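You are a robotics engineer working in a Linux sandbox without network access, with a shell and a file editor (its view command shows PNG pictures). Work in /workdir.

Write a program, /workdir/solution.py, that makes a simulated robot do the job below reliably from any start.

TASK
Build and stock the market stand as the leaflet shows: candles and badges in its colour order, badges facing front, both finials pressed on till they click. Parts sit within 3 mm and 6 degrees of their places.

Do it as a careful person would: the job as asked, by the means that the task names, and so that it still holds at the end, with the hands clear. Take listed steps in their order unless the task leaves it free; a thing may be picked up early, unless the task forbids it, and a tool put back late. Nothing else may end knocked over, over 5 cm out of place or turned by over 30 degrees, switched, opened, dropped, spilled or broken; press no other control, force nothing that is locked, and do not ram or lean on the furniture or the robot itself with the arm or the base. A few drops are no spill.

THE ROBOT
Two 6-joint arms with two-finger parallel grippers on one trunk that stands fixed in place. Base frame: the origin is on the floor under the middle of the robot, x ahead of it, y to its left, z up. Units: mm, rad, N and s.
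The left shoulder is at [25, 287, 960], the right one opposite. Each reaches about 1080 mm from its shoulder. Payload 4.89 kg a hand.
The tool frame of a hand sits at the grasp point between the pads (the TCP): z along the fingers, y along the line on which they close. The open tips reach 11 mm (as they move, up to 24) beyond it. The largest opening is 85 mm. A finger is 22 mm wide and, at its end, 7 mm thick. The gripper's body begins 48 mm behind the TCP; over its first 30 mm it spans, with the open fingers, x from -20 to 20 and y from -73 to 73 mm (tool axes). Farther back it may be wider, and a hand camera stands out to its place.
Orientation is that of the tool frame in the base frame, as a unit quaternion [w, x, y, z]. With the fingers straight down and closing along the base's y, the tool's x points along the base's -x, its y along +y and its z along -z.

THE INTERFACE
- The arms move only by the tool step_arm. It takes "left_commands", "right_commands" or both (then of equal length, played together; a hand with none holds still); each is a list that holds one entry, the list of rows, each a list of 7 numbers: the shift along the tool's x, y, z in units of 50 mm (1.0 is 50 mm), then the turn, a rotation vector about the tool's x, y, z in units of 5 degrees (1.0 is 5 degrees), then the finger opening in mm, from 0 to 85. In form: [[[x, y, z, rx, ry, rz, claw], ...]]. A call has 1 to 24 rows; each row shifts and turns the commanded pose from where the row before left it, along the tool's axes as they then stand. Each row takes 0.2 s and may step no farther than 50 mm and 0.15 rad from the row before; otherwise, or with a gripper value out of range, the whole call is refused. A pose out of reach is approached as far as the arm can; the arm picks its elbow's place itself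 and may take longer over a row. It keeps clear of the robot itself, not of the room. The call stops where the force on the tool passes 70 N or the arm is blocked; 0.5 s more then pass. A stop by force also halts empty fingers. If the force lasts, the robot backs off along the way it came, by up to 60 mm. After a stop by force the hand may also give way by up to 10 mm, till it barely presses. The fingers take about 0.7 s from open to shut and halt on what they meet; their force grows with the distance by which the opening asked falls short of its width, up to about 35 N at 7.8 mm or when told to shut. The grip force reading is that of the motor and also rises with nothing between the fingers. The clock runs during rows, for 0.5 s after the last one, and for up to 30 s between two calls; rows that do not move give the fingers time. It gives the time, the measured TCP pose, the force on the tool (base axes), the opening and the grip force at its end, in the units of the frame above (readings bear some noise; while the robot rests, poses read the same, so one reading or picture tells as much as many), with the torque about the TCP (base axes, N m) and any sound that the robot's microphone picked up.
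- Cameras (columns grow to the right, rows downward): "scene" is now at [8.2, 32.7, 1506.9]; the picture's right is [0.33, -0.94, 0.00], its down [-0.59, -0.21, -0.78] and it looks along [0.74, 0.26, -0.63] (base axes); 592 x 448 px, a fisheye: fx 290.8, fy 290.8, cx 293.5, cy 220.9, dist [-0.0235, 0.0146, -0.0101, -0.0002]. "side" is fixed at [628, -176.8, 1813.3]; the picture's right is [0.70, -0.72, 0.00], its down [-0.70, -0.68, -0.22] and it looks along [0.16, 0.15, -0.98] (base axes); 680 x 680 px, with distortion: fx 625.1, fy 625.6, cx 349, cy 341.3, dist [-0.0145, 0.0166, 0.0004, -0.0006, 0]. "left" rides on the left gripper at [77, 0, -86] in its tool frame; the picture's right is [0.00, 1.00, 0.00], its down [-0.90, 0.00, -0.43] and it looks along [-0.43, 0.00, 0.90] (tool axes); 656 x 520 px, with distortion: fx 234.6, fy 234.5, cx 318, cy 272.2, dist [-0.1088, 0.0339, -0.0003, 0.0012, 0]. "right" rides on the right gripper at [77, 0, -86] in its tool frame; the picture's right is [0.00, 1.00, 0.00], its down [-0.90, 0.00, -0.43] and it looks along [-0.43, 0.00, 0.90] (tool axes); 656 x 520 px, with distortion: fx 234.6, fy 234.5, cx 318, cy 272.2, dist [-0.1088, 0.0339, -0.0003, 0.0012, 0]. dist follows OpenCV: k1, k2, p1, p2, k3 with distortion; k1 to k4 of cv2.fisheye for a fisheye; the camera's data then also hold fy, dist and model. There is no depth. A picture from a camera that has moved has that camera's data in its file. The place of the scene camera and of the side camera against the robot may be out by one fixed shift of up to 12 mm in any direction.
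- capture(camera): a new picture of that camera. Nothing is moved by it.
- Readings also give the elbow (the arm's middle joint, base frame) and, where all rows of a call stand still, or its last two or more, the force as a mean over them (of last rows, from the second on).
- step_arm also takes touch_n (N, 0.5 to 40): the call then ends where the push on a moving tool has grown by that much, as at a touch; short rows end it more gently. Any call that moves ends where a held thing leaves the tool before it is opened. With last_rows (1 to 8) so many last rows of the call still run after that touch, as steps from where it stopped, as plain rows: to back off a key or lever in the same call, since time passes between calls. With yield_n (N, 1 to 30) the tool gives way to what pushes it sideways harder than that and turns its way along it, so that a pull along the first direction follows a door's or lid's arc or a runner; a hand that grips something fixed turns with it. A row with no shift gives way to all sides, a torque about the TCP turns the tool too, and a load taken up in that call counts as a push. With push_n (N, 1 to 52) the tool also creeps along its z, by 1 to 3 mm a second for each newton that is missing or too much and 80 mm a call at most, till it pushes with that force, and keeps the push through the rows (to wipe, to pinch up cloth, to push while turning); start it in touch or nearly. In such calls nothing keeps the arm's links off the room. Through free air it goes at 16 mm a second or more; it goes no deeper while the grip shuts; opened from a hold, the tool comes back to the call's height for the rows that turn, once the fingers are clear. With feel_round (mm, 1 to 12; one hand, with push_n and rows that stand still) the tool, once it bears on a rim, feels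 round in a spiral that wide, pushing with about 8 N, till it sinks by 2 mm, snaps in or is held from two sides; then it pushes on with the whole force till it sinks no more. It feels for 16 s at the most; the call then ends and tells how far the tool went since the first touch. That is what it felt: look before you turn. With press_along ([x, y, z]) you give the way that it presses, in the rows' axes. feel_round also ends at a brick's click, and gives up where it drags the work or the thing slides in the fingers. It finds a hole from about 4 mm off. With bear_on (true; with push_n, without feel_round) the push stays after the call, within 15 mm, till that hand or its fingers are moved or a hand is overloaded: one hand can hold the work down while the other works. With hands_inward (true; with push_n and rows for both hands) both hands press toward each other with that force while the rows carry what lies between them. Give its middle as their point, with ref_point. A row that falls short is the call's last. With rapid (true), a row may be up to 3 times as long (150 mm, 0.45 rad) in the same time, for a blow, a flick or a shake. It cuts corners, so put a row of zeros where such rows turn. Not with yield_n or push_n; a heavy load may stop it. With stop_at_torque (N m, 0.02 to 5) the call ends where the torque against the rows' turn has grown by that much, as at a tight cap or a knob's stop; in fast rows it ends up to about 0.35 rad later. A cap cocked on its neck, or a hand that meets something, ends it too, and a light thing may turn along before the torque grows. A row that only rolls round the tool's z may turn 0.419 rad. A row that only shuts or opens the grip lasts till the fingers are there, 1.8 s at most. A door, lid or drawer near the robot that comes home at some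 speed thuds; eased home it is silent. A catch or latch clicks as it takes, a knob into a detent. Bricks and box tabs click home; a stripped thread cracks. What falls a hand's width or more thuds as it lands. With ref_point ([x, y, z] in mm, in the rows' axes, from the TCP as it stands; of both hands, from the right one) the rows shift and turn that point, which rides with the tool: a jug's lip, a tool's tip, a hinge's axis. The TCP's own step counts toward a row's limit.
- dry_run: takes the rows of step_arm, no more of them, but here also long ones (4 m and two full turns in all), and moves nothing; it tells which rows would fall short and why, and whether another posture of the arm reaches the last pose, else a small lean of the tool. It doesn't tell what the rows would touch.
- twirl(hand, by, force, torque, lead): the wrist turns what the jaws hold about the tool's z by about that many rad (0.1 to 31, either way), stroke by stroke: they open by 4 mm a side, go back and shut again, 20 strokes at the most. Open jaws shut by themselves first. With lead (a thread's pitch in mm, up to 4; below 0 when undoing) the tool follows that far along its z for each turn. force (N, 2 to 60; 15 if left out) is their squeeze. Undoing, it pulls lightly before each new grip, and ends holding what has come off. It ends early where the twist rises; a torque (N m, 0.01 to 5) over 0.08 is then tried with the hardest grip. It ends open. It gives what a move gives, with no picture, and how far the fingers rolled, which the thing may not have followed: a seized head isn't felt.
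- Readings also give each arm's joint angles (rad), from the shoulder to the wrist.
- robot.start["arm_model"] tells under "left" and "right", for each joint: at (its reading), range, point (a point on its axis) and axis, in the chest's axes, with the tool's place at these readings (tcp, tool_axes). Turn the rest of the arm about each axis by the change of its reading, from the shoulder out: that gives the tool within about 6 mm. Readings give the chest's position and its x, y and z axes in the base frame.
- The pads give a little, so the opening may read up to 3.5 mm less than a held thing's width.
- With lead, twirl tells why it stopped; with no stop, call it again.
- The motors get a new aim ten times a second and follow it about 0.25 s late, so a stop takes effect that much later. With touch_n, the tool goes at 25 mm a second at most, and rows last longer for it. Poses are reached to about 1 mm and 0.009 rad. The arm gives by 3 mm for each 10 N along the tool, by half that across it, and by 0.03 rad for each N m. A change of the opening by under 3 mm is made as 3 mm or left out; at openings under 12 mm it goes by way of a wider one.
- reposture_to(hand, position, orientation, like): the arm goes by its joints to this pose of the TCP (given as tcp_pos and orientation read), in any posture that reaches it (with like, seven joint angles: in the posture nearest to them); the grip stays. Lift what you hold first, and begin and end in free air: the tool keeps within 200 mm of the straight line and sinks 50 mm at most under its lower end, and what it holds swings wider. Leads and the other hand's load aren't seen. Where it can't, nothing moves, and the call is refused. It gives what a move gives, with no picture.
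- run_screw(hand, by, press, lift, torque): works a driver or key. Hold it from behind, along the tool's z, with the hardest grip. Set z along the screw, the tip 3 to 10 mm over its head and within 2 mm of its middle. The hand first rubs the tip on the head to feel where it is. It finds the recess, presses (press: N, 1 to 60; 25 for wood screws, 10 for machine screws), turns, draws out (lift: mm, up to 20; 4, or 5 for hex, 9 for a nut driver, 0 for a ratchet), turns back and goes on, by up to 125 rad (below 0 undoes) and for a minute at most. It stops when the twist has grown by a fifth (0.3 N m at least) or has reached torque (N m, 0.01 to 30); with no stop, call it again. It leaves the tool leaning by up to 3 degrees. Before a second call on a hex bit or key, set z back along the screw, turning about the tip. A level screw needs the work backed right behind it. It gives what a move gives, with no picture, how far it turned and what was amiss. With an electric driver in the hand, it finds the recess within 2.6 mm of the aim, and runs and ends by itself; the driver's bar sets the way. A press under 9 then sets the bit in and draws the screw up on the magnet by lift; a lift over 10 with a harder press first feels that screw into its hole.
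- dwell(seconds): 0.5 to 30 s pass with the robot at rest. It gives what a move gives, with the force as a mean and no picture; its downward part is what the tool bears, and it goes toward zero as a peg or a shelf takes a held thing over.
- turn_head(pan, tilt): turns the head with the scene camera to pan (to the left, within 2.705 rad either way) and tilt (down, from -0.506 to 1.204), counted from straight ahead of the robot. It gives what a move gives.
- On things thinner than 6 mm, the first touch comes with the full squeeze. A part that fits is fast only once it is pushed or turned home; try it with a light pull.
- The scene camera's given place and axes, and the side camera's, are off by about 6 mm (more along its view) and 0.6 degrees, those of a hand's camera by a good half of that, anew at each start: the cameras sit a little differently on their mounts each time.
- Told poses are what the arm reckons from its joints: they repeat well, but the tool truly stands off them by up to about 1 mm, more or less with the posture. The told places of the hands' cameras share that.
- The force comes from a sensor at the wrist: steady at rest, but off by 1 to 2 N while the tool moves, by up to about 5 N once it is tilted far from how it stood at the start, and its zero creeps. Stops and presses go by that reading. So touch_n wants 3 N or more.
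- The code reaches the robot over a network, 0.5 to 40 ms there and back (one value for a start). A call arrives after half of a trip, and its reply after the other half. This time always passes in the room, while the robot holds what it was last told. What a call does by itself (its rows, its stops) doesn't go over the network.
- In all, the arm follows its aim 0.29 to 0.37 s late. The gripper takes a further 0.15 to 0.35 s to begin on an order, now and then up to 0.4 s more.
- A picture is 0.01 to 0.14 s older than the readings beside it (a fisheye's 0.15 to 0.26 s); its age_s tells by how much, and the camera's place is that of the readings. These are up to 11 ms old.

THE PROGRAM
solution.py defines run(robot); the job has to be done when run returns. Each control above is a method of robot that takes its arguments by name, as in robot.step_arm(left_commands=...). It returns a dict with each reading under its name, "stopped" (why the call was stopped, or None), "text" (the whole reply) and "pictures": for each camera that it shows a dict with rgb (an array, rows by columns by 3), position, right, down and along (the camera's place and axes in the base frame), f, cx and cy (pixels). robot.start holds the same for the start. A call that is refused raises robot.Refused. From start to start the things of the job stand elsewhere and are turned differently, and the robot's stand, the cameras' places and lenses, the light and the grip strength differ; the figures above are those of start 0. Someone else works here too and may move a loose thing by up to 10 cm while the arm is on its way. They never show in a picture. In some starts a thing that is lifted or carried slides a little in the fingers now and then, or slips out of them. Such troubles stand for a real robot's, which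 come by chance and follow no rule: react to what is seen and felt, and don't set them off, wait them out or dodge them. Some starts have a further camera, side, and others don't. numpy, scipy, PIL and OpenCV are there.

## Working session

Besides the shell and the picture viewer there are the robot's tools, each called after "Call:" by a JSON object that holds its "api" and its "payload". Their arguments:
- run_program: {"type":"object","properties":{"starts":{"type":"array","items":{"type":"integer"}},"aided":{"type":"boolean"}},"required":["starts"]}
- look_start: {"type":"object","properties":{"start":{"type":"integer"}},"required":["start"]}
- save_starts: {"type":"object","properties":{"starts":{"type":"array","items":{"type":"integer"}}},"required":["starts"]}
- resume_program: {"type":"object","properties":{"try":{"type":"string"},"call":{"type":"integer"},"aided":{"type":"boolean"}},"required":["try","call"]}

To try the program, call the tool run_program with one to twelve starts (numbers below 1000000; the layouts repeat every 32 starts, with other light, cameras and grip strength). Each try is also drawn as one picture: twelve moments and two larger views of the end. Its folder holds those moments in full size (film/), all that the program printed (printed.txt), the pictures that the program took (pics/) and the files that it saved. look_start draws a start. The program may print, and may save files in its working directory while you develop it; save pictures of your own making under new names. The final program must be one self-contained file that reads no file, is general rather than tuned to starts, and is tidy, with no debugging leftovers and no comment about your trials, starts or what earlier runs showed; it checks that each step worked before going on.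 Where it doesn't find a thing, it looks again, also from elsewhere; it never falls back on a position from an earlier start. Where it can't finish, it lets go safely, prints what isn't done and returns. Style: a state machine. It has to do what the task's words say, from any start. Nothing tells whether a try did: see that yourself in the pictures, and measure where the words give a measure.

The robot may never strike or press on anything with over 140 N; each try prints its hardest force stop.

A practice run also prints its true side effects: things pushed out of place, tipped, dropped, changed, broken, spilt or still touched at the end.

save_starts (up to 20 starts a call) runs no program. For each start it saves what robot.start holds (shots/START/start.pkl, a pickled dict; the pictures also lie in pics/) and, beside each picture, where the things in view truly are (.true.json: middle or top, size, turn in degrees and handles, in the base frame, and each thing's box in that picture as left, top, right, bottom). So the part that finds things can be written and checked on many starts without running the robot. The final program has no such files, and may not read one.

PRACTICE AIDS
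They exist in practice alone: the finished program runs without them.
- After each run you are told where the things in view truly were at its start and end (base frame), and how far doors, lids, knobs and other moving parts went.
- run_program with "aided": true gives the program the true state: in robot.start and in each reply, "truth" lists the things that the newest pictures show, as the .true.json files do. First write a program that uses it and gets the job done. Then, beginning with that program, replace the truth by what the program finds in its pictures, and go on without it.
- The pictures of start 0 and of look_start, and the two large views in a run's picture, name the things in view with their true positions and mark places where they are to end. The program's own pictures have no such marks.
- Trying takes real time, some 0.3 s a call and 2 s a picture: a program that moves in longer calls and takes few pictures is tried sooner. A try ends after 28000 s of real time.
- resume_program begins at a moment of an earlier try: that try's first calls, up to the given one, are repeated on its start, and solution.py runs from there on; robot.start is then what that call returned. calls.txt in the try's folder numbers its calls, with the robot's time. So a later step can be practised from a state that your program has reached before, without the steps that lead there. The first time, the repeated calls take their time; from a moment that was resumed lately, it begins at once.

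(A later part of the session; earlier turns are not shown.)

View /workdir/v/a.png

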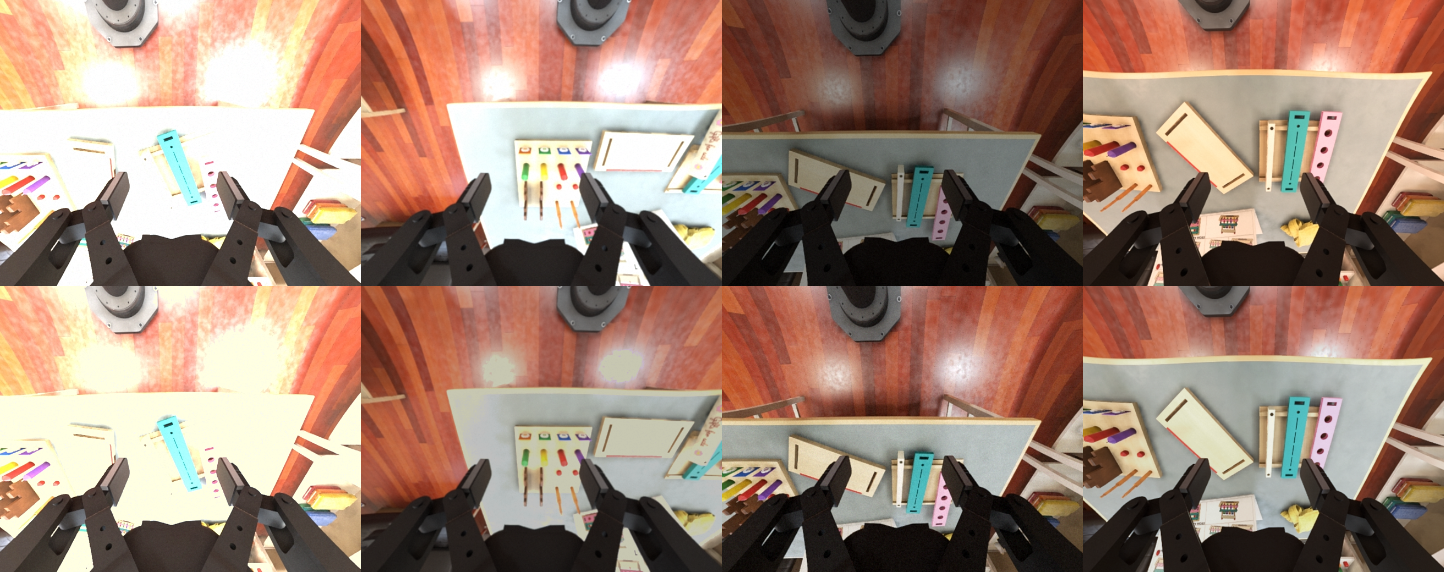

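Call:
{"api": "run_program", "payload": {"starts": [248,1083,1089,1058,1030,1027,1043,1022,1037]}}

```text
start 248: the program ran to its end; ended at 922 s after 602 calls; force stops 0; side effects: none; picture: runs/036_start248/film.png
truly, at the start (base frame, mm): stall stand base middle [752.0, 62.0, 750.0], turned 167.0 degrees; stepped side middle [900.0, -240.0, 794.0], turned -90.0 degrees; stepped side middle [900.0, -295.0, 794.0], turned -90.0 degrees; badge shelf middle [780.0, 358.0, 762.0], turned -18.0 degrees; candle shelf middle [807.0, 444.0, 762.0], turned -18.0 degrees; badge card middle [707.0, -176.0, 772.0], turned -90.0 degrees; badge card middle [707.0, -292.0, 772.0], turned -90.0 degrees; badge card middle [707.0, -118.0, 772.0], turned -90.0 degrees; badge card middle [707.0, -234.0, 772.0], turned -90.0 degrees; stall candle middle [775.0, -234.0, 786.0], turned -90.0 degrees; stall candle middle [775.0, -118.0, 786.0], turned -90.0 degrees; stall candle middle [775.0, -292.0, 786.0], turned -90.0 degrees; stall candle middle [775.0, -176.0, 786.0], turned -90.0 degrees; sign post middle [945.0, -115.0, 809.0], turned -90.0 degrees; sign post middle [945.0, -175.0, 809.0], turned -90.0 degrees; stall sign middle [757.0, 287.0, 774.0], turned -18.0 degrees
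truly, at the end (base frame, mm): stall stand base middle [708.0, 81.0, 750.0], turned -104.0 degrees; stepped side middle [679.0, -41.0, 798.0], turned -104.0 degrees; stepped side middle [738.0, 202.0, 798.0], turned -104.0 degrees; badge shelf middle [738.0, 73.0, 838.0], turned -104.0 degrees; candle shelf middle [680.0, 87.0, 802.0], turned -104.0 degrees; badge card middle [750.0, 138.0, 863.0], turned -104.0 degrees; badge card middle [739.0, 95.0, 863.0], turned -104.0 degrees; badge card middle [729.0, 52.0, 863.0], turned -104.0 degrees; badge card middle [718.0, 10.0, 863.0], turned -104.0 degrees; stall candle middle [698.0, 166.0, 803.0], turned -89.0 degrees; stall candle middle [686.0, 115.0, 803.0], turned -89.0 degrees; stall candle middle [673.0, 61.0, 803.0], turned -73.0 degrees; stall candle middle [660.0, 8.0, 803.0], turned -89.0 degrees; sign post middle [714.0, -24.0, 896.0], turned -73.0 degrees; sign post middle [762.0, 170.0, 896.0], turned -43.0 degrees; stall sign middle [738.0, 73.0, 932.0], turned -104.0 degrees
The leaflet shows the badges blue, orange, purple, green and the candles yellow, purple, green, red.
red finial: the finial is not where it was
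The stand is built and stocked.
{'calls': 602, 't': 922.4, 'pics': 127} 1254 132

start 1083: the program ran to its end; ended at 522 s after 340 calls; force stops 0; side effects: none; picture: runs/036_start1083/film.png
truly, at the start (base frame, mm): stall stand base middle [800.0, 54.0, 750.0], turned 172.0 degrees; stepped side middle [908.0, -244.0, 794.0], turned -90.0 degrees; stepped side middle [907.0, -299.0, 794.0], turned -90.0 degrees; badge shelf middle [756.0, 352.0, 762.0], turned 20.0 degrees; candle shelf middle [825.0, 459.0, 762.0], turned -164.0 degrees; badge card middle [715.0, -180.0, 772.0], turned -90.0 degrees; badge card middle [715.0, -296.0, 772.0], turned -90.0 degrees; badge card middle [715.0, -122.0, 772.0], turned -90.0 degrees; badge card middle [715.0, -238.0, 772.0], turned -90.0 degrees; stall candle middle [783.0, -238.0, 786.0], turned -90.0 degrees; stall candle middle [783.0, -122.0, 786.0], turned -90.0 degrees; stall candle middle [782.0, -296.0, 786.0], turned -90.0 degrees; stall candle middle [783.0, -180.0, 786.0], turned -90.0 degrees; sign post middle [953.0, -119.0, 809.0], turned -90.0 degrees; sign post middle [953.0, -179.0, 809.0], turned -90.0 degrees; stall sign middle [781.0, 282.0, 774.0], turned 20.0 degrees
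truly, at the end (base frame, mm): stall stand base middle [800.0, 54.0, 750.0], turned 172.0 degrees; stepped side middle [908.0, -244.0, 794.0], turned -90.0 degrees; stepped side middle [907.0, -299.0, 794.0], turned -90.0 degrees; badge shelf middle [756.0, 352.0, 762.0], turned 20.0 degrees; candle shelf middle [825.0, 459.0, 762.0], turned -164.0 degrees; badge card middle [715.0, -180.0, 772.0], turned -90.0 degrees; badge card middle [715.0, -296.0, 772.0], turned -90.0 degrees; badge card middle [715.0, -122.0, 772.0], turned -90.0 degrees; badge card middle [715.0, -238.0, 772.0], turned -90.0 degrees; stall candle middle [783.0, -238.0, 786.0], turned -90.0 degrees; stall candle middle [783.0, -122.0, 786.0], turned -90.0 degrees; stall candle middle [782.0, -296.0, 786.0], turned -90.0 degrees; stall candle middle [783.0, -180.0, 786.0], turned -90.0 degrees; sign post middle [953.0, -119.0, 809.0], turned -90.0 degrees; sign post middle [953.0, -179.0, 809.0], turned -90.0 degrees; stall sign middle [781.0, 282.0, 774.0], turned 20.0 degrees
survey_rack: the pictures do not agree with each other
survey_rack: the candle shelf is not to be seen
survey_rack: the candle shelf is not to be seen
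survey: the badges in the tray cannot be told apart
survey_rack: the candle shelf is not to be seen
survey_rack: the candle shelf is not to be seen
survey_rack: the candle shelf is not to be seen
survey: the badges in the tray cannot be told apart
survey_rack: the pictures do not agree with each other
survey_rack: the candle shelf is not to be seen
Not done: nothing is built, as not all things could be made out
{'calls': 340, 't': 522.1, 'pics': 110} 566 95

start 1089: the program ran to its end; ended at 1051 s after 687 calls; force stops 0; side effects: none; picture: runs/036_start1089/film.png
truly, at the start (base frame, mm): stall stand base middle [717.0, -5.0, 750.0], turned 88.0 degrees; stepped side middle [887.0, -343.0, 794.0], turned -90.0 degrees; stepped side middle [887.0, -398.0, 794.0], turned -90.0 degrees; badge shelf middle [755.0, 275.0, 762.0], turned 175.0 degrees; candle shelf middle [707.0, 382.0, 762.0], turned -6.0 degrees; badge card middle [695.0, -277.0, 772.0], turned -90.0 degrees; badge card middle [694.0, -393.0, 772.0], turned -90.0 degrees; badge card middle [696.0, -219.0, 772.0], turned -90.0 degrees; badge card middle [695.0, -335.0, 772.0], turned -90.0 degrees; stall candle middle [762.0, -336.0, 786.0], turned -90.0 degrees; stall candle middle [763.0, -220.0, 786.0], turned -90.0 degrees; stall candle middle [762.0, -394.0, 786.0], turned -90.0 degrees; stall candle middle [763.0, -278.0, 786.0], turned -90.0 degrees; sign post middle [933.0, -218.0, 809.0], turned -90.0 degrees; sign post middle [933.0, -278.0, 809.0], turned -90.0 degrees; stall sign middle [683.0, 201.0, 771.0], turned -179.0 degrees
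truly, at the end (base frame, mm): stall stand base middle [717.0, -5.0, 750.0], turned 88.0 degrees; stepped side middle [712.0, -130.0, 798.0], turned 88.0 degrees; stepped side middle [720.0, 120.0, 798.0], turned 88.0 degrees; badge shelf middle [686.0, -4.0, 838.0], turned 88.0 degrees; candle shelf middle [745.0, -6.0, 802.0], turned -92.0 degrees; badge card middle [688.0, -71.0, 863.0], turned 88.0 degrees; badge card middle [689.0, -26.0, 863.0], turned 88.0 degrees; badge card middle [690.0, 18.0, 863.0], turned 88.0 degrees; badge card middle [691.0, 63.0, 863.0], turned 88.0 degrees; stall candle middle [742.0, -87.0, 802.0], turned -91.0 degrees; stall candle middle [744.0, -33.0, 803.0], turned -92.0 degrees; stall candle middle [745.0, 21.0, 802.0], turned -77.0 degrees; stall candle middle [747.0, 75.0, 802.0], turned -92.0 degrees; sign post middle [689.0, 96.0, 896.0], turned -13.0 degrees; sign post middle [683.0, -104.0, 896.0], turned -58.0 degrees; stall sign middle [686.0, -4.0, 932.0], turned 88.0 degrees
The leaflet shows the badges blue, orange, purple, green and the candles yellow, purple, green, red.
cream sign: the part does not go in
The stand is built and stocked.
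{'calls': 687, 't': 1051.1, 'pics': 127} 1559 119

start 1058: the program ran to its end; ended at 3685 s after 2159 calls; force stops 0; side effects: stall finial0 on the floor; picture: runs/036_start1058/film.png
truly, at the start (base frame, mm): stall stand base middle [725.0, 1.0, 750.0], turned 67.0 degrees; stepped side middle [911.0, -349.0, 794.0], turned -90.0 degrees; stepped side middle [911.0, -404.0, 794.0], turned -90.0 degrees; badge shelf middle [792.0, 272.0, 762.0], turned 177.0 degrees; candle shelf middle [875.0, 373.0, 761.0], turned -179.0 degrees; badge card middle [719.0, -284.0, 772.0], turned -90.0 degrees; badge card middle [718.0, -400.0, 772.0], turned -90.0 degrees; badge card middle [719.0, -226.0, 772.0], turned -90.0 degrees; badge card middle [718.0, -342.0, 772.0], turned -90.0 degrees; stall candle middle [786.0, -342.0, 786.0], turned -90.0 degrees; stall candle middle [786.0, -226.0, 786.0], turned -90.0 degrees; stall candle middle [786.0, -400.0, 786.0], turned -90.0 degrees; stall candle middle [786.0, -284.0, 786.0], turned -90.0 degrees; sign post middle [956.0, -224.0, 809.0], turned -90.0 degrees; sign post middle [956.0, -284.0, 809.0], turned -90.0 degrees; stall sign middle [759.0, 210.0, 771.0], turned 179.0 degrees
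truly, at the end (base frame, mm): stall stand base middle [725.0, 0.0, 750.0], turned 67.0 degrees; stepped side middle [675.0, -114.0, 798.0], turned 67.0 degrees; stepped side middle [773.0, 116.0, 798.0], turned 67.0 degrees; badge shelf middle [696.0, 13.0, 838.0], turned -113.0 degrees; candle shelf middle [751.0, -10.0, 802.0], turned -113.0 degrees; badge card middle [670.0, -47.0, 863.0], turned 67.0 degrees; badge card middle [687.0, -7.0, 863.0], turned 67.0 degrees; badge card middle [704.0, 33.0, 863.0], turned 67.0 degrees; badge card middle [722.0, 74.0, 863.0], turned 67.0 degrees; stall candle middle [719.0, -85.0, 802.0], turned -112.0 degrees; stall candle middle [740.0, -35.0, 802.0], turned -113.0 degrees; stall candle middle [761.0, 15.0, 802.0], turned -98.0 degrees; stall candle middle [782.0, 65.0, 802.0], turned -113.0 degrees; sign post middle [755.0, 66.0, 886.0], turned -16.0 degrees; sign post middle [657.0, -79.0, 896.0], turned -124.0 degrees; stall sign middle [798.0, -16.0, 836.0], turned -63.0 degrees
The leaflet shows the badges blue, orange, purple, green and the candles yellow, purple, green, red.
blue badge: the part slipped out of the fingers
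blue badge: the part does not go in
blue badge: the part does not go in
blue badge: the part does not go in
blue badge: the part does not go in
blue badge: the part does not go in
blue badge: the part does not go in
blue badge: the part does not go in
red finial: the part did not stay in its seat
red finial: the part did not stay in its seat
red finial: the part did not stay in its seat
red finial: the part did not stay in its seat
red finial: the part does not sit right
red finial: the fingers did not close on the part
red finial: the finial is not where it was
red finial: no grip reaches both the part and its place
red finial: no grip reaches both the part and its place
red finial: no grip reaches both the part and its place
red finial: the fingers did not close on the part
red finial: no grip reaches both the part and its place
red finial: no grip reaches both the part and its place
Not done: red finial
{'calls': 2159, 't': 3685.4, 'pics': 369} 5281 1014

start 1030: the program ran to its end; ended at 869 s after 581 calls; force stops 0; side effects: none; picture: runs/036_start1030/film.png
truly, at the start (base frame, mm): stall stand base middle [827.0, 195.0, 750.0], turned 0.0 degrees; stepped side middle [950.0, -190.0, 794.0], turned -90.0 degrees; stepped side middle [950.0, -245.0, 794.0], turned -90.0 degrees; badge shelf middle [855.0, 423.0, 762.0], turned 6.0 degrees; candle shelf middle [845.0, 513.0, 762.0], turned 6.0 degrees; badge card middle [757.0, -126.0, 772.0], turned -90.0 degrees; badge card middle [757.0, -242.0, 772.0], turned -90.0 degrees; badge card middle [757.0, -68.0, 772.0], turned -90.0 degrees; badge card middle [757.0, -184.0, 772.0], turned -90.0 degrees; stall candle middle [825.0, -184.0, 786.0], turned -90.0 degrees; stall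 candle middle [825.0, -68.0, 786.0], turned -90.0 degrees; stall candle middle [825.0, -242.0, 786.0], turned -90.0 degrees; stall candle middle [825.0, -126.0, 786.0], turned -90.0 degrees; sign post middle [995.0, -65.0, 809.0], turned -90.0 degrees; sign post middle [995.0, -125.0, 809.0], turned -90.0 degrees; stall sign middle [838.0, 345.0, 774.0], turned 175.0 degrees
truly, at the end (base frame, mm): stall stand base middle [799.0, 144.0, 750.0], turned -54.0 degrees; stepped side middle [874.0, 43.0, 798.0], turned -54.0 degrees; stepped side middle [727.0, 246.0, 798.0], turned -54.0 degrees; badge shelf middle [825.0, 161.0, 838.0], turned -54.0 degrees; candle shelf middle [776.0, 128.0, 802.0], turned -54.0 degrees; badge card middle [783.0, 213.0, 863.0], turned -54.0 degrees; badge card middle [809.0, 177.0, 863.0], turned -54.0 degrees; badge card middle [834.0, 142.0, 863.0], turned -54.0 degrees; badge card middle [860.0, 106.0, 863.0], turned -54.0 degrees; stall candle middle [728.0, 193.0, 803.0], turned -66.0 degrees; stall candle middle [760.0, 150.0, 803.0], turned -53.0 degrees; stall candle middle [791.0, 106.0, 803.0], turned -54.0 degrees; stall candle middle [823.0, 61.0, 803.0], turned -69.0 degrees; sign post middle [883.0, 80.0, 896.0], turned -99.0 degrees; sign post middle [766.0, 243.0, 896.0], turned -39.0 degrees; stall sign middle [825.0, 161.0, 932.0], turned 126.0 degrees
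The leaflet shows the badges blue, orange, purple, green and the candles yellow, purple, green, red.
The stand is built and stocked.
{'calls': 581, 't': 869.4, 'pics': 118} 1186 95

start 1027: the program ran to its end; ended at 535 s after 330 calls; force stops 0; side effects: none; picture: runs/036_start1027/film.png
truly, at the start (base frame, mm): stall stand base middle [796.0, 59.0, 750.0], turned 43.0 degrees; stepped side middle [891.0, -303.0, 794.0], turned -94.0 degrees; stepped side middle [887.0, -358.0, 794.0], turned -94.0 degrees; badge shelf middle [803.0, 334.0, 762.0], turned 0.0 degrees; candle shelf middle [877.0, 423.0, 761.0], turned 179.0 degrees; badge card middle [703.0, -225.0, 772.0], turned -94.0 degrees; badge card middle [695.0, -341.0, 772.0], turned -94.0 degrees; badge card middle [708.0, -168.0, 772.0], turned -94.0 degrees; badge card middle [699.0, -283.0, 772.0], turned -94.0 degrees; stall candle middle [767.0, -288.0, 786.0], turned -94.0 degrees; stall candle middle [775.0, -172.0, 786.0], turned -94.0 degrees; stall candle middle [763.0, -346.0, 786.0], turned -94.0 degrees; stall candle middle [771.0, -230.0, 786.0], turned -94.0 degrees; sign post middle [945.0, -182.0, 809.0], turned -94.0 degrees; sign post middle [941.0, -242.0, 809.0], turned -94.0 degrees; stall sign middle [804.0, 259.0, 774.0], turned 0.0 degrees
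truly, at the end (base frame, mm): stall stand base middle [754.0, 38.0, 750.0], turned -36.0 degrees; stepped side middle [856.0, -35.0, 798.0], turned -36.0 degrees; stepped side middle [654.0, 112.0, 798.0], turned -36.0 degrees; badge shelf middle [772.0, 63.0, 838.0], turned -36.0 degrees; candle shelf middle [737.0, 15.0, 802.0], turned 144.0 degrees; badge card middle [717.0, 99.0, 863.0], turned -36.0 degrees; badge card middle [753.0, 74.0, 863.0], turned -36.0 degrees; badge card middle [713.0, -168.0, 772.0], turned 86.0 degrees; badge card middle [699.0, -283.0, 772.0], turned -94.0 degrees; stall candle middle [766.0, -288.0, 786.0], turned -94.0 degrees; stall candle middle [774.0, -172.0, 786.0], turned -94.0 degrees; stall candle middle [762.0, -346.0, 786.0], turned -94.0 degrees; stall candle middle [770.0, -230.0, 786.0], turned -94.0 degrees; sign post middle [944.0, -182.0, 809.0], turned -94.0 degrees; sign post middle [940.0, -242.0, 809.0], turned -94.0 degrees; stall sign middle [804.0, 259.0, 774.0], turned 0.0 degrees
The leaflet shows the badges blue, orange, purple, green and the candles yellow, purple, green, red.
purple badge: the part slipped out of the fingers
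purple badge: no grip reaches both the part and its place
purple badge: no grip reaches both the part and its place
purple badge: no grip reaches both the part and its place
purple badge: no grip reaches both the part and its place
purple badge: no grip reaches both the part and its place
purple badge: no grip reaches both the part and its place
purple badge: no grip reaches both the part and its place
purple badge: no grip reaches both the part and its place
purple badge: no grip reaches both the part and its place
Not done: purple badge, green badge, yellow candle, purple candle, green candle, red candle, amber post, amber post, cream sign, red finial, red finial
{'calls': 330, 't': 534.8, 'pics': 74} 664 75

start 1043: the program ran to its end; ended at 815 s after 573 calls; force stops 0; side effects: none; picture: runs/036_start1043/film.png
truly, at the start (base frame, mm): stall stand base middle [781.0, -75.0, 750.0], turned -162.0 degrees; stepped side middle [900.0, -390.0, 794.0], turned -90.0 degrees; stepped side middle [900.0, -445.0, 794.0], turned -90.0 degrees; badge shelf middle [802.0, 201.0, 762.0], turned -7.0 degrees; candle shelf middle [813.0, 290.0, 762.0], turned -7.0 degrees; badge card middle [707.0, -326.0, 772.0], turned -90.0 degrees; badge card middle [707.0, -442.0, 772.0], turned -90.0 degrees; badge card middle [707.0, -268.0, 772.0], turned -90.0 degrees; badge card middle [707.0, -384.0, 772.0], turned -90.0 degrees; stall candle middle [775.0, -384.0, 786.0], turned -90.0 degrees; stall candle middle [775.0, -268.0, 786.0], turned -90.0 degrees; stall candle middle [775.0, -442.0, 786.0], turned -90.0 degrees; stall candle middle [775.0, -326.0, 786.0], turned -90.0 degrees; sign post middle [945.0, -265.0, 809.0], turned -90.0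 degrees; sign post middle [945.0, -325.0, 809.0], turned -90.0 degrees; stall sign middle [792.0, 126.0, 774.0], turned -7.0 degrees
truly, at the end (base frame, mm): stall stand base middle [741.0, -95.0, 750.0], turned -143.0 degrees; stepped side middle [841.0, -20.0, 798.0], turned -143.0 degrees; stepped side middle [642.0, -171.0, 798.0], turned -143.0 degrees; badge shelf middle [760.0, -120.0, 838.0], turned 37.0 degrees; candle shelf middle [724.0, -72.0, 802.0], turned 37.0 degrees; badge card middle [809.0, -77.0, 863.0], turned -143.0 degrees; badge card middle [774.0, -104.0, 863.0], turned -143.0 degrees; badge card middle [739.0, -130.0, 863.0], turned -143.0 degrees; badge card middle [704.0, -157.0, 863.0], turned -143.0 degrees; stall candle middle [787.0, -23.0, 803.0], turned -128.0 degrees; stall candle middle [744.0, -56.0, 803.0], turned -113.0 degrees; stall candle middle [701.0, -88.0, 803.0], turned -98.0 degrees; stall candle middle [658.0, -121.0, 803.0], turned -113.0 degrees; sign post middle [839.0, -59.0, 896.0], turned -52.0 degrees; sign post middle [681.0, -181.0, 896.0], turned -82.0 degrees; stall sign middle [760.0, -120.0, 932.0], turned 37.0 degrees
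The leaflet shows the badges blue, orange, purple, green and the candles yellow, purple, green, red.
The stand is built and stocked.
{'calls': 573, 't': 814.8, 'pics': 119} 1097 90

start 1022: the program ran to its end; ended at 1016 s after 689 calls; force stops 0; side effects: none; picture: runs/036_start1022/film.png
truly, at the start (base frame, mm): stall stand base middle [797.0, 119.0, 750.0], turned 37.0 degrees; stepped side middle [881.0, -253.0, 794.0], turned -93.0 degrees; stepped side middle [878.0, -308.0, 794.0], turned -93.0 degrees; badge shelf middle [800.0, 390.0, 762.0], turned 0.0 degrees; candle shelf middle [800.0, 480.0, 762.0], turned 0.0 degrees; badge card middle [691.0, -180.0, 772.0], turned -93.0 degrees; badge card middle [686.0, -296.0, 772.0], turned -93.0 degrees; badge card middle [694.0, -122.0, 772.0], turned -93.0 degrees; badge card middle [689.0, -238.0, 772.0], turned -93.0 degrees; stall candle middle [756.0, -241.0, 786.0], turned -93.0 degrees; stall candle middle [762.0, -125.0, 786.0], turned -93.0 degrees; stall candle middle [754.0, -299.0, 786.0], turned -93.0 degrees; stall candle middle [759.0, -183.0, 786.0], turned -93.0 degrees; sign post middle [932.0, -130.0, 809.0], turned -93.0 degrees; sign post middle [929.0, -190.0, 809.0], turned -93.0 degrees; stall sign middle [800.0, 315.0, 774.0], turned 0.0 degrees
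truly, at the end (base frame, mm): stall stand base middle [736.0, 44.0, 750.0], turned -2.0 degrees; stepped side middle [862.0, 40.0, 798.0], turned -2.0 degrees; stepped side middle [612.0, 50.0, 798.0], turned -2.0 degrees; badge shelf middle [738.0, 75.0, 838.0], turned -2.0 degrees; candle shelf middle [735.0, 16.0, 802.0], turned -2.0 degrees; badge card middle [672.0, 74.0, 863.0], turned -2.0 degrees; badge card middle [716.0, 72.0, 863.0], turned -2.0 degrees; badge card middle [760.0, 70.0, 863.0], turned -2.0 degrees; badge card middle [804.0, 70.0, 863.0], turned -2.0 degrees; stall candle middle [654.0, 18.0, 802.0], turned -18.0 degrees; stall candle middle [708.0, 16.0, 803.0], turned -2.0 degrees; stall candle middle [761.0, 14.0, 803.0], turned -3.0 degrees; stall candle middle [816.0, 12.0, 803.0], turned -31.0 degrees; sign post middle [838.0, 71.0, 896.0], turned -77.0 degrees; sign post middle [638.0, 79.0, 896.0], turned -78.0 degrees; stall sign middle [738.0, 75.0, 932.0], turned -2.0 degrees
The leaflet shows the badges blue, orange, purple, green and the candles yellow, purple, green, red.
amber post: the part does not go in
The stand is built and stocked.
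{'calls': 689, 't': 1016.0, 'pics': 129} 1430 119

start 1037: the program ran to its end; ended at 1021 s after 649 calls; force stops 0; side effects: none; picture: runs/036_start1037/film.png
truly, at the start (base frame, mm): stall stand base middle [791.0, 1.0, 750.0], turned -136.0 degrees; stepped side middle [900.0, -340.0, 794.0], turned -90.0 degrees; stepped side middle [900.0, -395.0, 794.0], turned -90.0 degrees; badge shelf middle [800.0, 290.0, 762.0], turned 0.0 degrees; candle shelf middle [800.0, 380.0, 762.0], turned 0.0 degrees; badge card middle [707.0, -276.0, 772.0], turned -90.0 degrees; badge card middle [707.0, -392.0, 772.0], turned -90.0 degrees; badge card middle [707.0, -218.0, 772.0], turned -90.0 degrees; badge card middle [707.0, -334.0, 772.0], turned -90.0 degrees; stall candle middle [775.0, -334.0, 786.0], turned -90.0 degrees; stall candle middle [775.0, -218.0, 786.0], turned -90.0 degrees; stall candle middle [775.0, -392.0, 786.0], turned -90.0 degrees; stall candle middle [775.0, -276.0, 786.0], turned -90.0 degrees; sign post middle [945.0, -215.0, 809.0], turned -90.0 degrees; sign post middle [945.0, -275.0, 809.0], turned -90.0 degrees; stall sign middle [800.0, 215.0, 774.0], turned 0.0 degrees
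truly, at the end (base frame, mm): stall stand base middle [694.0, -1.0, 750.0], turned -95.0 degrees; stepped side middle [707.0, 124.0, 798.0], turned -95.0 degrees; stepped side middle [684.0, -125.0, 798.0], turned -95.0 degrees; badge shelf middle [725.0, -3.0, 838.0], turned -95.0 degrees; candle shelf middle [666.0, 2.0, 802.0], turned -95.0 degrees; badge card middle [727.0, 63.0, 863.0], turned -95.0 degrees; badge card middle [723.0, 19.0, 863.0], turned -95.0 degrees; badge card middle [723.0, -25.0, 863.0], turned -95.0 degrees; badge card middle [715.0, -68.0, 863.0], turned -95.0 degrees; stall candle middle [673.0, 82.0, 803.0], turned -93.0 degrees; stall candle middle [667.0, 29.0, 803.0], turned -80.0 degrees; stall candle middle [663.0, -25.0, 803.0], turned -65.0 degrees; stall candle middle [657.0, -79.0, 803.0], turned -80.0 degrees; sign post middle [734.0, 96.0, 896.0], turned -35.0 degrees; sign post middle [716.0, -103.0, 896.0], turned -124.0 degrees; stall sign middle [725.0, -3.0, 932.0], turned -95.0 degrees
The leaflet shows the badges blue, orange, purple, green and the candles yellow, purple, green, red.
amber post: the part did not stay in its seat
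The stand is built and stocked.
{'calls': 649, 't': 1020.8, 'pics': 136} 1382 136
```

```bash
cd /workdir; grep -v '^\. ' runs/036_start1058/log.txt | grep -n "==\|TROUBLE" | cut -c1-110 | head -50
```

```text
21:[37 52s p12] == brown side right [ 0. 16.  0.] 1.1 base
29:[65 108s p17] == brown side right [ 0. -0.  0.] 1.5 base
38:[93 150s p23] == pink candle shelf left [0. 8. 0.] 0.1 base
47:[123 196s p29] == teal badge shelf left [0. 8. 0.] 0.2 base
55:[148 231s p34] == blue badge right [0. 8. 0.] 0.8 base
58:[161 252s p36] TROUBLE bring the part slipped out of the fingers
63:[182 287s p44] == blue badge left [-90.  55.  -0.] 6.4 base
88:[259 405s p52] TROUBLE insert the part does not go in
120:[344 506s p60] TROUBLE insert the part does not go in
159:[445 625s p69] TROUBLE insert the part does not go in
205:[558 765s p79] TROUBLE insert the part does not go in
254:[692 926s p90] TROUBLE insert the part does not go in
314:[847 1108s p102] TROUBLE insert the part does not go in
377:[1009 1306s p115] TROUBLE insert the part does not go in
438:[1166 1497s p128] == orange badge right [ 0. -0.  0.] 0.5 base
448:[1199 1546s p134] == purple badge right [180.   8.   0.] 1.0 base
457:[1227 1586s p140] == green badge right [ 0. -0.  0.] 0.8 base
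467:[1257 1628s p146] == yellow candle right [0. 8. 0.] 0.0 base
476:[1284 1669s p152] == purple candle right [0. 8. 0.] 0.0 base
485:[1311 1708s p158] == green candle right [0. 8. 0.] 0.0 base
494:[1338 1749s p164] == red candle right [0. 8. 0.] 0.1 base
503:[1367 1792s p170] == amber post right [ 0. 16.  0.] 0.1 base
512:[1398 1835s p176] == amber post right [ 0. 16.  0.] 0.2 base
523:[1432 1884s p182] == cream sign left [0. 8. 0.] 1.4 base
531:[1464 1935s p187] == red finial right [0. 8. 0.] 1.4 base
537:[1492 1976s p192] TROUBLE verify the part did not stay in its seat
541:[1515 2041s p201] == red finial right [0. 8. 0.] 1.5 base
549:[1540 2094s p206] TROUBLE verify the part did not stay in its seat
553:[1596 2237s p225] == red finial right [180. -50.  -0.] 2.2 base
560:[1629 2306s p232] TROUBLE verify the part did not stay in its seat
564:[1656 2377s p241] == red finial right [ 0. 50.  0.] 1.9 base
571:[1691 2449s p248] TROUBLE verify the part did not stay in its seat
575:[1710 2489s p255] == red finial right [0. 8. 0.] 1.2 base
600:[1793 2616s p265] == red finial left [ 82.   0. -90.] 4.8 [668.4 144.9 750. ]
604:[1818 2688s p270] == red finial left [180. -50.  -0.] 1.7 base
614:[1858 2754s p278] TROUBLE press_down the part does not sit right
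618:[1884 2819s p287] == red finial right [ 0. 66.  0.] 6.4 base
622:[1893 2847s p289] TROUBLE grasp the fingers did not close on the part
626:[1917 2903s p298] == red finial right [ 0. 54.  0.] 15.0 base
628:[1921 2926s p299] TROUBLE approach the finial is not where it was
633:[1952 3045s p308] TROUBLE nudge no grip reaches both the part and its place
638:[1982 3158s p317] TROUBLE nudge no grip reaches both the part and its place
643:[2037 3320s p333] TROUBLE nudge no grip reaches both the part and its place
647:[2060 3384s p342] == red finial right [180. -65.  -0.] 11.3 base
651:[2069 3414s p344] TROUBLE grasp the fingers did not close on the part
656:[2102 3524s p353] TROUBLE nudge no grip reaches both the part and its place
661:[2157 3679s p369] TROUBLE nudge no grip reaches both the part and its place
```

View /workdir/runs/036_start1058/film.png

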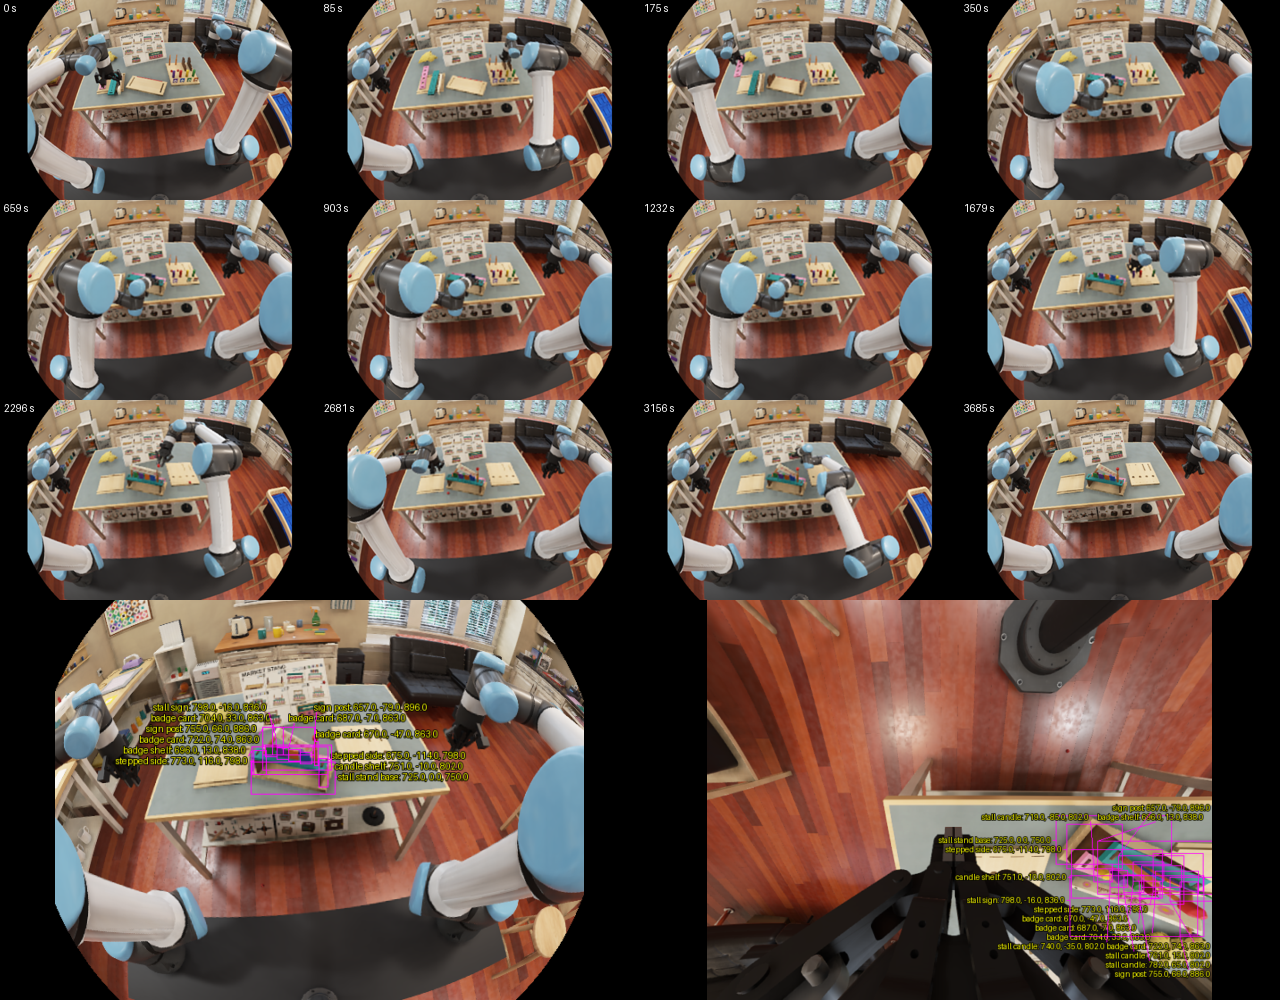

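```bash
cd /workdir; cat dev/lg.sh; bash dev/lg.sh 036_start1058 1398 1545 | cut -c1-150; echo; bash dev/lg.sh 036_start1058 160 262 | cut -c1-150
```

```text
#!/bin/bash
# lg.sh RUN FROM TO : compact log by call number
awk -v a=${2:-0} -v b=${3:-99999} '/^\[/{n=substr($1,2)+0} !/^\. /{ if(n>=a&&n<=b) print}' /workdir/runs/$1/log.txt | sed 's/ p[0-9]*\]/]/; s/  */ /g; s/\[ /[/g; s/ \]/]/g; s/-0\. /0 /g; s/\. / /g; s/\.\]/]/g; s/-0\]/0]/g; s/; the commanded pose.*//' | cut -c1-190
[1398 1835s] verify [0.3 -0.2 0.1 0 -0.1 0] (123, 125) 1.0
[1398 1835s] == amber post right [0 16 0] 0.2 base
[1407 1848s] grasp 14.0 [0.1 0 0.2] [0.4 -0.6 -0.1]
[1411 1855s] sight part [0.4 -0.7 -0.1 -0.3 0.1 0] (54, 59) root [0.3 0.3 -0.1] 0.81
[1413 1858s] sight part [0 0 0 0 -0.1 0] (55, 60) root [0 -0.1 -0.1] 0.87
[1415 1863s] sink 8 [-0.5 4.4 12] TOUCH [0.2 -0.2 1.3]
[1416 1863s] sight part [-0.3 -0.1 0.7 -0.1 0.7 0] (48, 49) root [-0.2 0.2 0.1] 0.87
[1416 1863s] gauge [0.6 -0.1 -1 -0.1 -0.2 0] off [0.2 4.1 11 -0.3 0 0.1] (47, 49)
[1419 1867s] sink 9 [0 0 10.7] [-0.5 0.1 7.5]
[1422 1870s] sink 9 [-1.3 0.2 10.8] [-0.5 -0.2 7]
[1426 1878s] sink 9 [1.2 0 -0.5] [-0.1 -0.1 5.6]
[1432 1884s] verify [0.4 -0.2 -0.3 0.1 -0.1 0] (104, 117) 0.98
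[1432 1884s] == cream sign left [0 8 0] 1.4 base
[1443 1902s] grasp 16.0 [0.1 -0.1 0.4] [0.2 0.6 0.5]
[1447 1910s] sight part [0.1 0 -0.6 0 -0.5 -0.1] (61, 62) root [-0.2 0.3 0] 0.83
[1449 1916s] sink 8 [-0.2 3.7 39.7] [-0.8 0 6.2]
[1450 1916s] sight part [1.5 0.3 -0.3 0 -1.6 -0.2] (53, 62) root [0.7 -0.4 0] 0.91
[1456 1924s] sink 9 [0.8 0.5 34.4] [-0.1 0 4.4]
[1460 1931s] sink 9 [0.2 -0.8 1.6] TOUCH [-0.8 0.6 1.9]
[1464 1935s] verify [-0.1 0.6 -0.3 4.9 0 0.4] (86, 92) 1.0
[1464 1935s] == red finial right [0 8 0] 1.4 base
[1476 1954s] grasp 19.2 [-0.2 0 0.3] [0.1 0.5 0.1]
[1480 1960s] sight part [-0.3 -0.4 0.5 0 -0.5 0] (23, 23) root [0.5 -0.1 0] 0.75
[1482 1964s] sight part [-0.1 0.1 0.2 0 0.3 0] (23, 23) root [0.1 0.2 0.1] 0.73
[1489 1974s] > heard: thud
[1492 1976s] verify [-0.1 -0.6 0.8 -3.7 0.4 0] (0, 38) 0.0
[1492 1976s] TROUBLE verify the part did not stay in its seat
[1500 1989s] again base [724.3 0.7 740] 67.2 [-0.7 0.2 0 0 0 0.1] 3 0.98
[1507 2019s] search [659.1 -78.6 961.5] 0.0 (0, 0)
[1515 2041s] found [620.8 -195.1 750.5] [-0.6 -0.8 0] [0.5 -0.3 0.8]
[1515 2041s] == red finial right [0 8 0] 1.5 base
[1525 2070s] grasp 20.0 [-0.1 -0.2 0.4] [1.1 0 -0.4]
[1529 2077s] sight part [-0.6 -0.2 1.2 0 -0.4 0] (23, 24) root [0.7 0.7 0] 0.63
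[1531 2082s] sight part [0.1 0.1 0 0 0 0] (24, 24) root [-0.1 -0.1 -0.1] 0.64
[1535 2089s] sink 9 [0.2 -0.2 -2.1] [0.1 -0.3 5.5]
[1536 2090s] sink 16 [-0.2 -0.4 -4.4] [0 -0.1 5]
[1537 2092s] > heard: thud
[1540 2094s] verify [0 0 0.6 0.4 0.3 0] (5, 38) 0.06
[1540 2094s] TROUBLE verify the part did not stay in its seat

[161 252s] > stopped in row 4 (right hand): the held thing left the tool
[161 252s] TROUBLE bring the part slipped out of the fingers
[166 260s] again base [723.8 0.8 740] 67.2 [-0.5 -0.2 0 0 0 -0.1] 1 0.98
[168 262s] again tray [840.5 -313.4 740] -90.2 [-0.1 -0.1 0 0 0 -0.1] 1 0.98
[175 272s] search [718.6 -283.7 916.9] 0.0 (0, 252)
[182 287s] found [684 -290.7 750.4] [-0.9 -0.1 -0.4] [-0.4 0 0.9]
[182 287s] == blue badge left [-90 55 0] 6.4 base
[195 321s] grasp 36.0 [0 0.2 -0.1] [0.3 0.3 0.3]
[206 340s] show [0.1 -0.1 0.1 0.7 -0.1 -0.2] [(30, 30), (48, 48)] [0.2 0.1 0.1]
[209 344s] sight part [0 0 -0.1 0 -0.1 0] (27, 30) root [0.3 -1.8 0] 0.72
[211 350s] sink 8 [0.4 3.6 9.6] TOUCH [0.6 0.7 0.7]
[212 350s] sight part [0 -0.1 0.5 -0.2 0 0] (31, 31) root [-0.2 -0.9 0.1] 0.6
[212 350s] gauge [0 0.1 -0.9 0.5 0 0] off [1.6 5.4 9 0 0.1 0.3] (10, 19)
[216 356s] sink 9 [-0.4 0.1 8.7] TOUCH [0 1.3 1.4]
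[218 359s] sink 9 [0.5 0 8.9] [-1 0.8 6.9]
[221 362s] sink 9 [-0.2 -0.7 8.6] [-0.9 1.2 6.8]
[224 365s] sink 9 [-2.2 0.7 8.7] [-0.7 1.5 7.4]
[228 370s] sink 8 [-0.1 3.5 8.8] TOUCH [0.9 -0.5 2.3]
[229 370s] sight part [0 0 0.7 -0.2 0 0] (30, 30) root [-0.3 -0.1 0] 0.61
[229 370s] gauge [0 0.2 0 0.3 0 0] off [0 3.9 9 0 0.2 0.2] (9, 19)
[233 376s] sink 9 [0.2 0.7 8.8] [-0.7 0 7.2]
[236 379s] sink 9 [1.6 -1 8.8] [-0.6 0.1 7.2]
[239 382s] sink 9 [-2.2 0.7 8.9] [-1 0 7.1]
[242 386s] sink 9 [-0.5 -1.3 8.7] [-0.8 0.3 7.6]
[246 391s] sink 8 [0.1 3.9 9] TOUCH [0.5 0.3 1]
[247 391s] sight part [0 -0.1 0.9 -0.3 0 0] (30, 30) root [0 0.2 0] 0.59
[247 391s] gauge [0 0.2 0 0.5 0 0] off [0 4.2 9 0 0.1 -0.2] (9, 19)
[250 395s] sink 9 [-1.2 -0.5 8.9] [-1 1.2 8.8]
[253 398s] sink 9 [1.4 1.1 8.8] [-0.8 -0.5 7.9]
[256 402s] sink 9 [-1.7 0.5 8.7] [-0.6 0.8 7.8]
[259 405s] sink 9 [1.9 -0.8 8.8] [-0.5 1.1 7.4]
[259 405s] TROUBLE insert the part does not go in
```

```bash
cd /workdir; cat dev/pic.py; grep -n "^\. \[14[4-9][0-9]" runs/036_start1058/log.txt | grep -v state | cut -c1-130; python dev/pic.py 036_start1058:1447 036_start1058:1450 036_start1058:1464 036_start1058:1480 036_start1058:1482 036_start1058:1492
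```

```text
# pic.py RUN:CALL ... : raw pictures in a grid
import sys,pickle,glob,cv2,numpy as np
def rec(name):
    out=[]
    for path in sorted(glob.glob(f'/workdir/runs/{name}/record*.pkl')):
        with open(path,'rb') as f:
            try:
                while True: out.append(pickle.load(f))
            except EOFError: pass
    return out
ims=[];C={}
for a in sys.argv[1:]:
    r,c=a.split(':'); R=C.setdefault(r,None) or rec(r); C[r]=R; c=int(c)
    while not R[c].get('pictures') or R[c].get('call')!='capture': c-=1
    p=list(R[c]['pictures'].values())[0]; im=cv2.imdecode(np.frombuffer(p['rgb'],np.uint8),1)[:,:,::-1].copy()
    cv2.putText(im,f'{r}:{c}',(5,18),0,.6,(0,0,255),2); ims.append(im)
n=2 if len(ims)<=4 else 3
while len(ims)%n: ims.append(ims[0]*0)
cv2.imwrite('/workdir/v/a.png',np.vstack([np.hstack(ims[i:i+n]) for i in range(0,len(ims),n)]))
969:. [1440 1899s p184] spot [ 0.7  0.  -0.3 -0.  -0.7  0. ] 0.99 (104, 105) 1.0
970:. [1442 1901s p184] at grip [ 0.3 -0.5  0.4] None [ 0.  -0.1 -0.1]
974:. [1444 1905s p184] draw 18.0 [-0.4 -0.2 -1.4]
981:. [1455 1922s p186] sink 9 [ 0.2  0.5 41.8]  [-0.5  0.5  0. ]
983:. [1459 1927s p186] sink 9 [ 0.2 -0.6 32.4]  [-0.5  0.1  0.4]
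992:. [1470 1947s p188] spot [ 0.1 -0.4 -0.  -0.  -0.   0. ] 1.0 (38, 38) 1.0
994:. [1473 1950s p189] spot [ 0.5  0.1  0.  -0.   0.  -0. ] 1.0 (38, 38) 1.0
995:. [1475 1952s p189] at grip [-0.1 -0.5  0.1] None [-0.4 -0.4  0. ]
999:. [1477 1956s p189] draw 17.9 [ 0.  -0.1 -0.9]
1005:. [1487 1971s p191] sink 9 [-0.4 -0.   4.8]  [ 0.   0.2 -0.4]
1006:. [1488 1973s p191] sink 9 [-0.3 -0.2 -4.9]  [-0.1 -0.2 -0.4]
```

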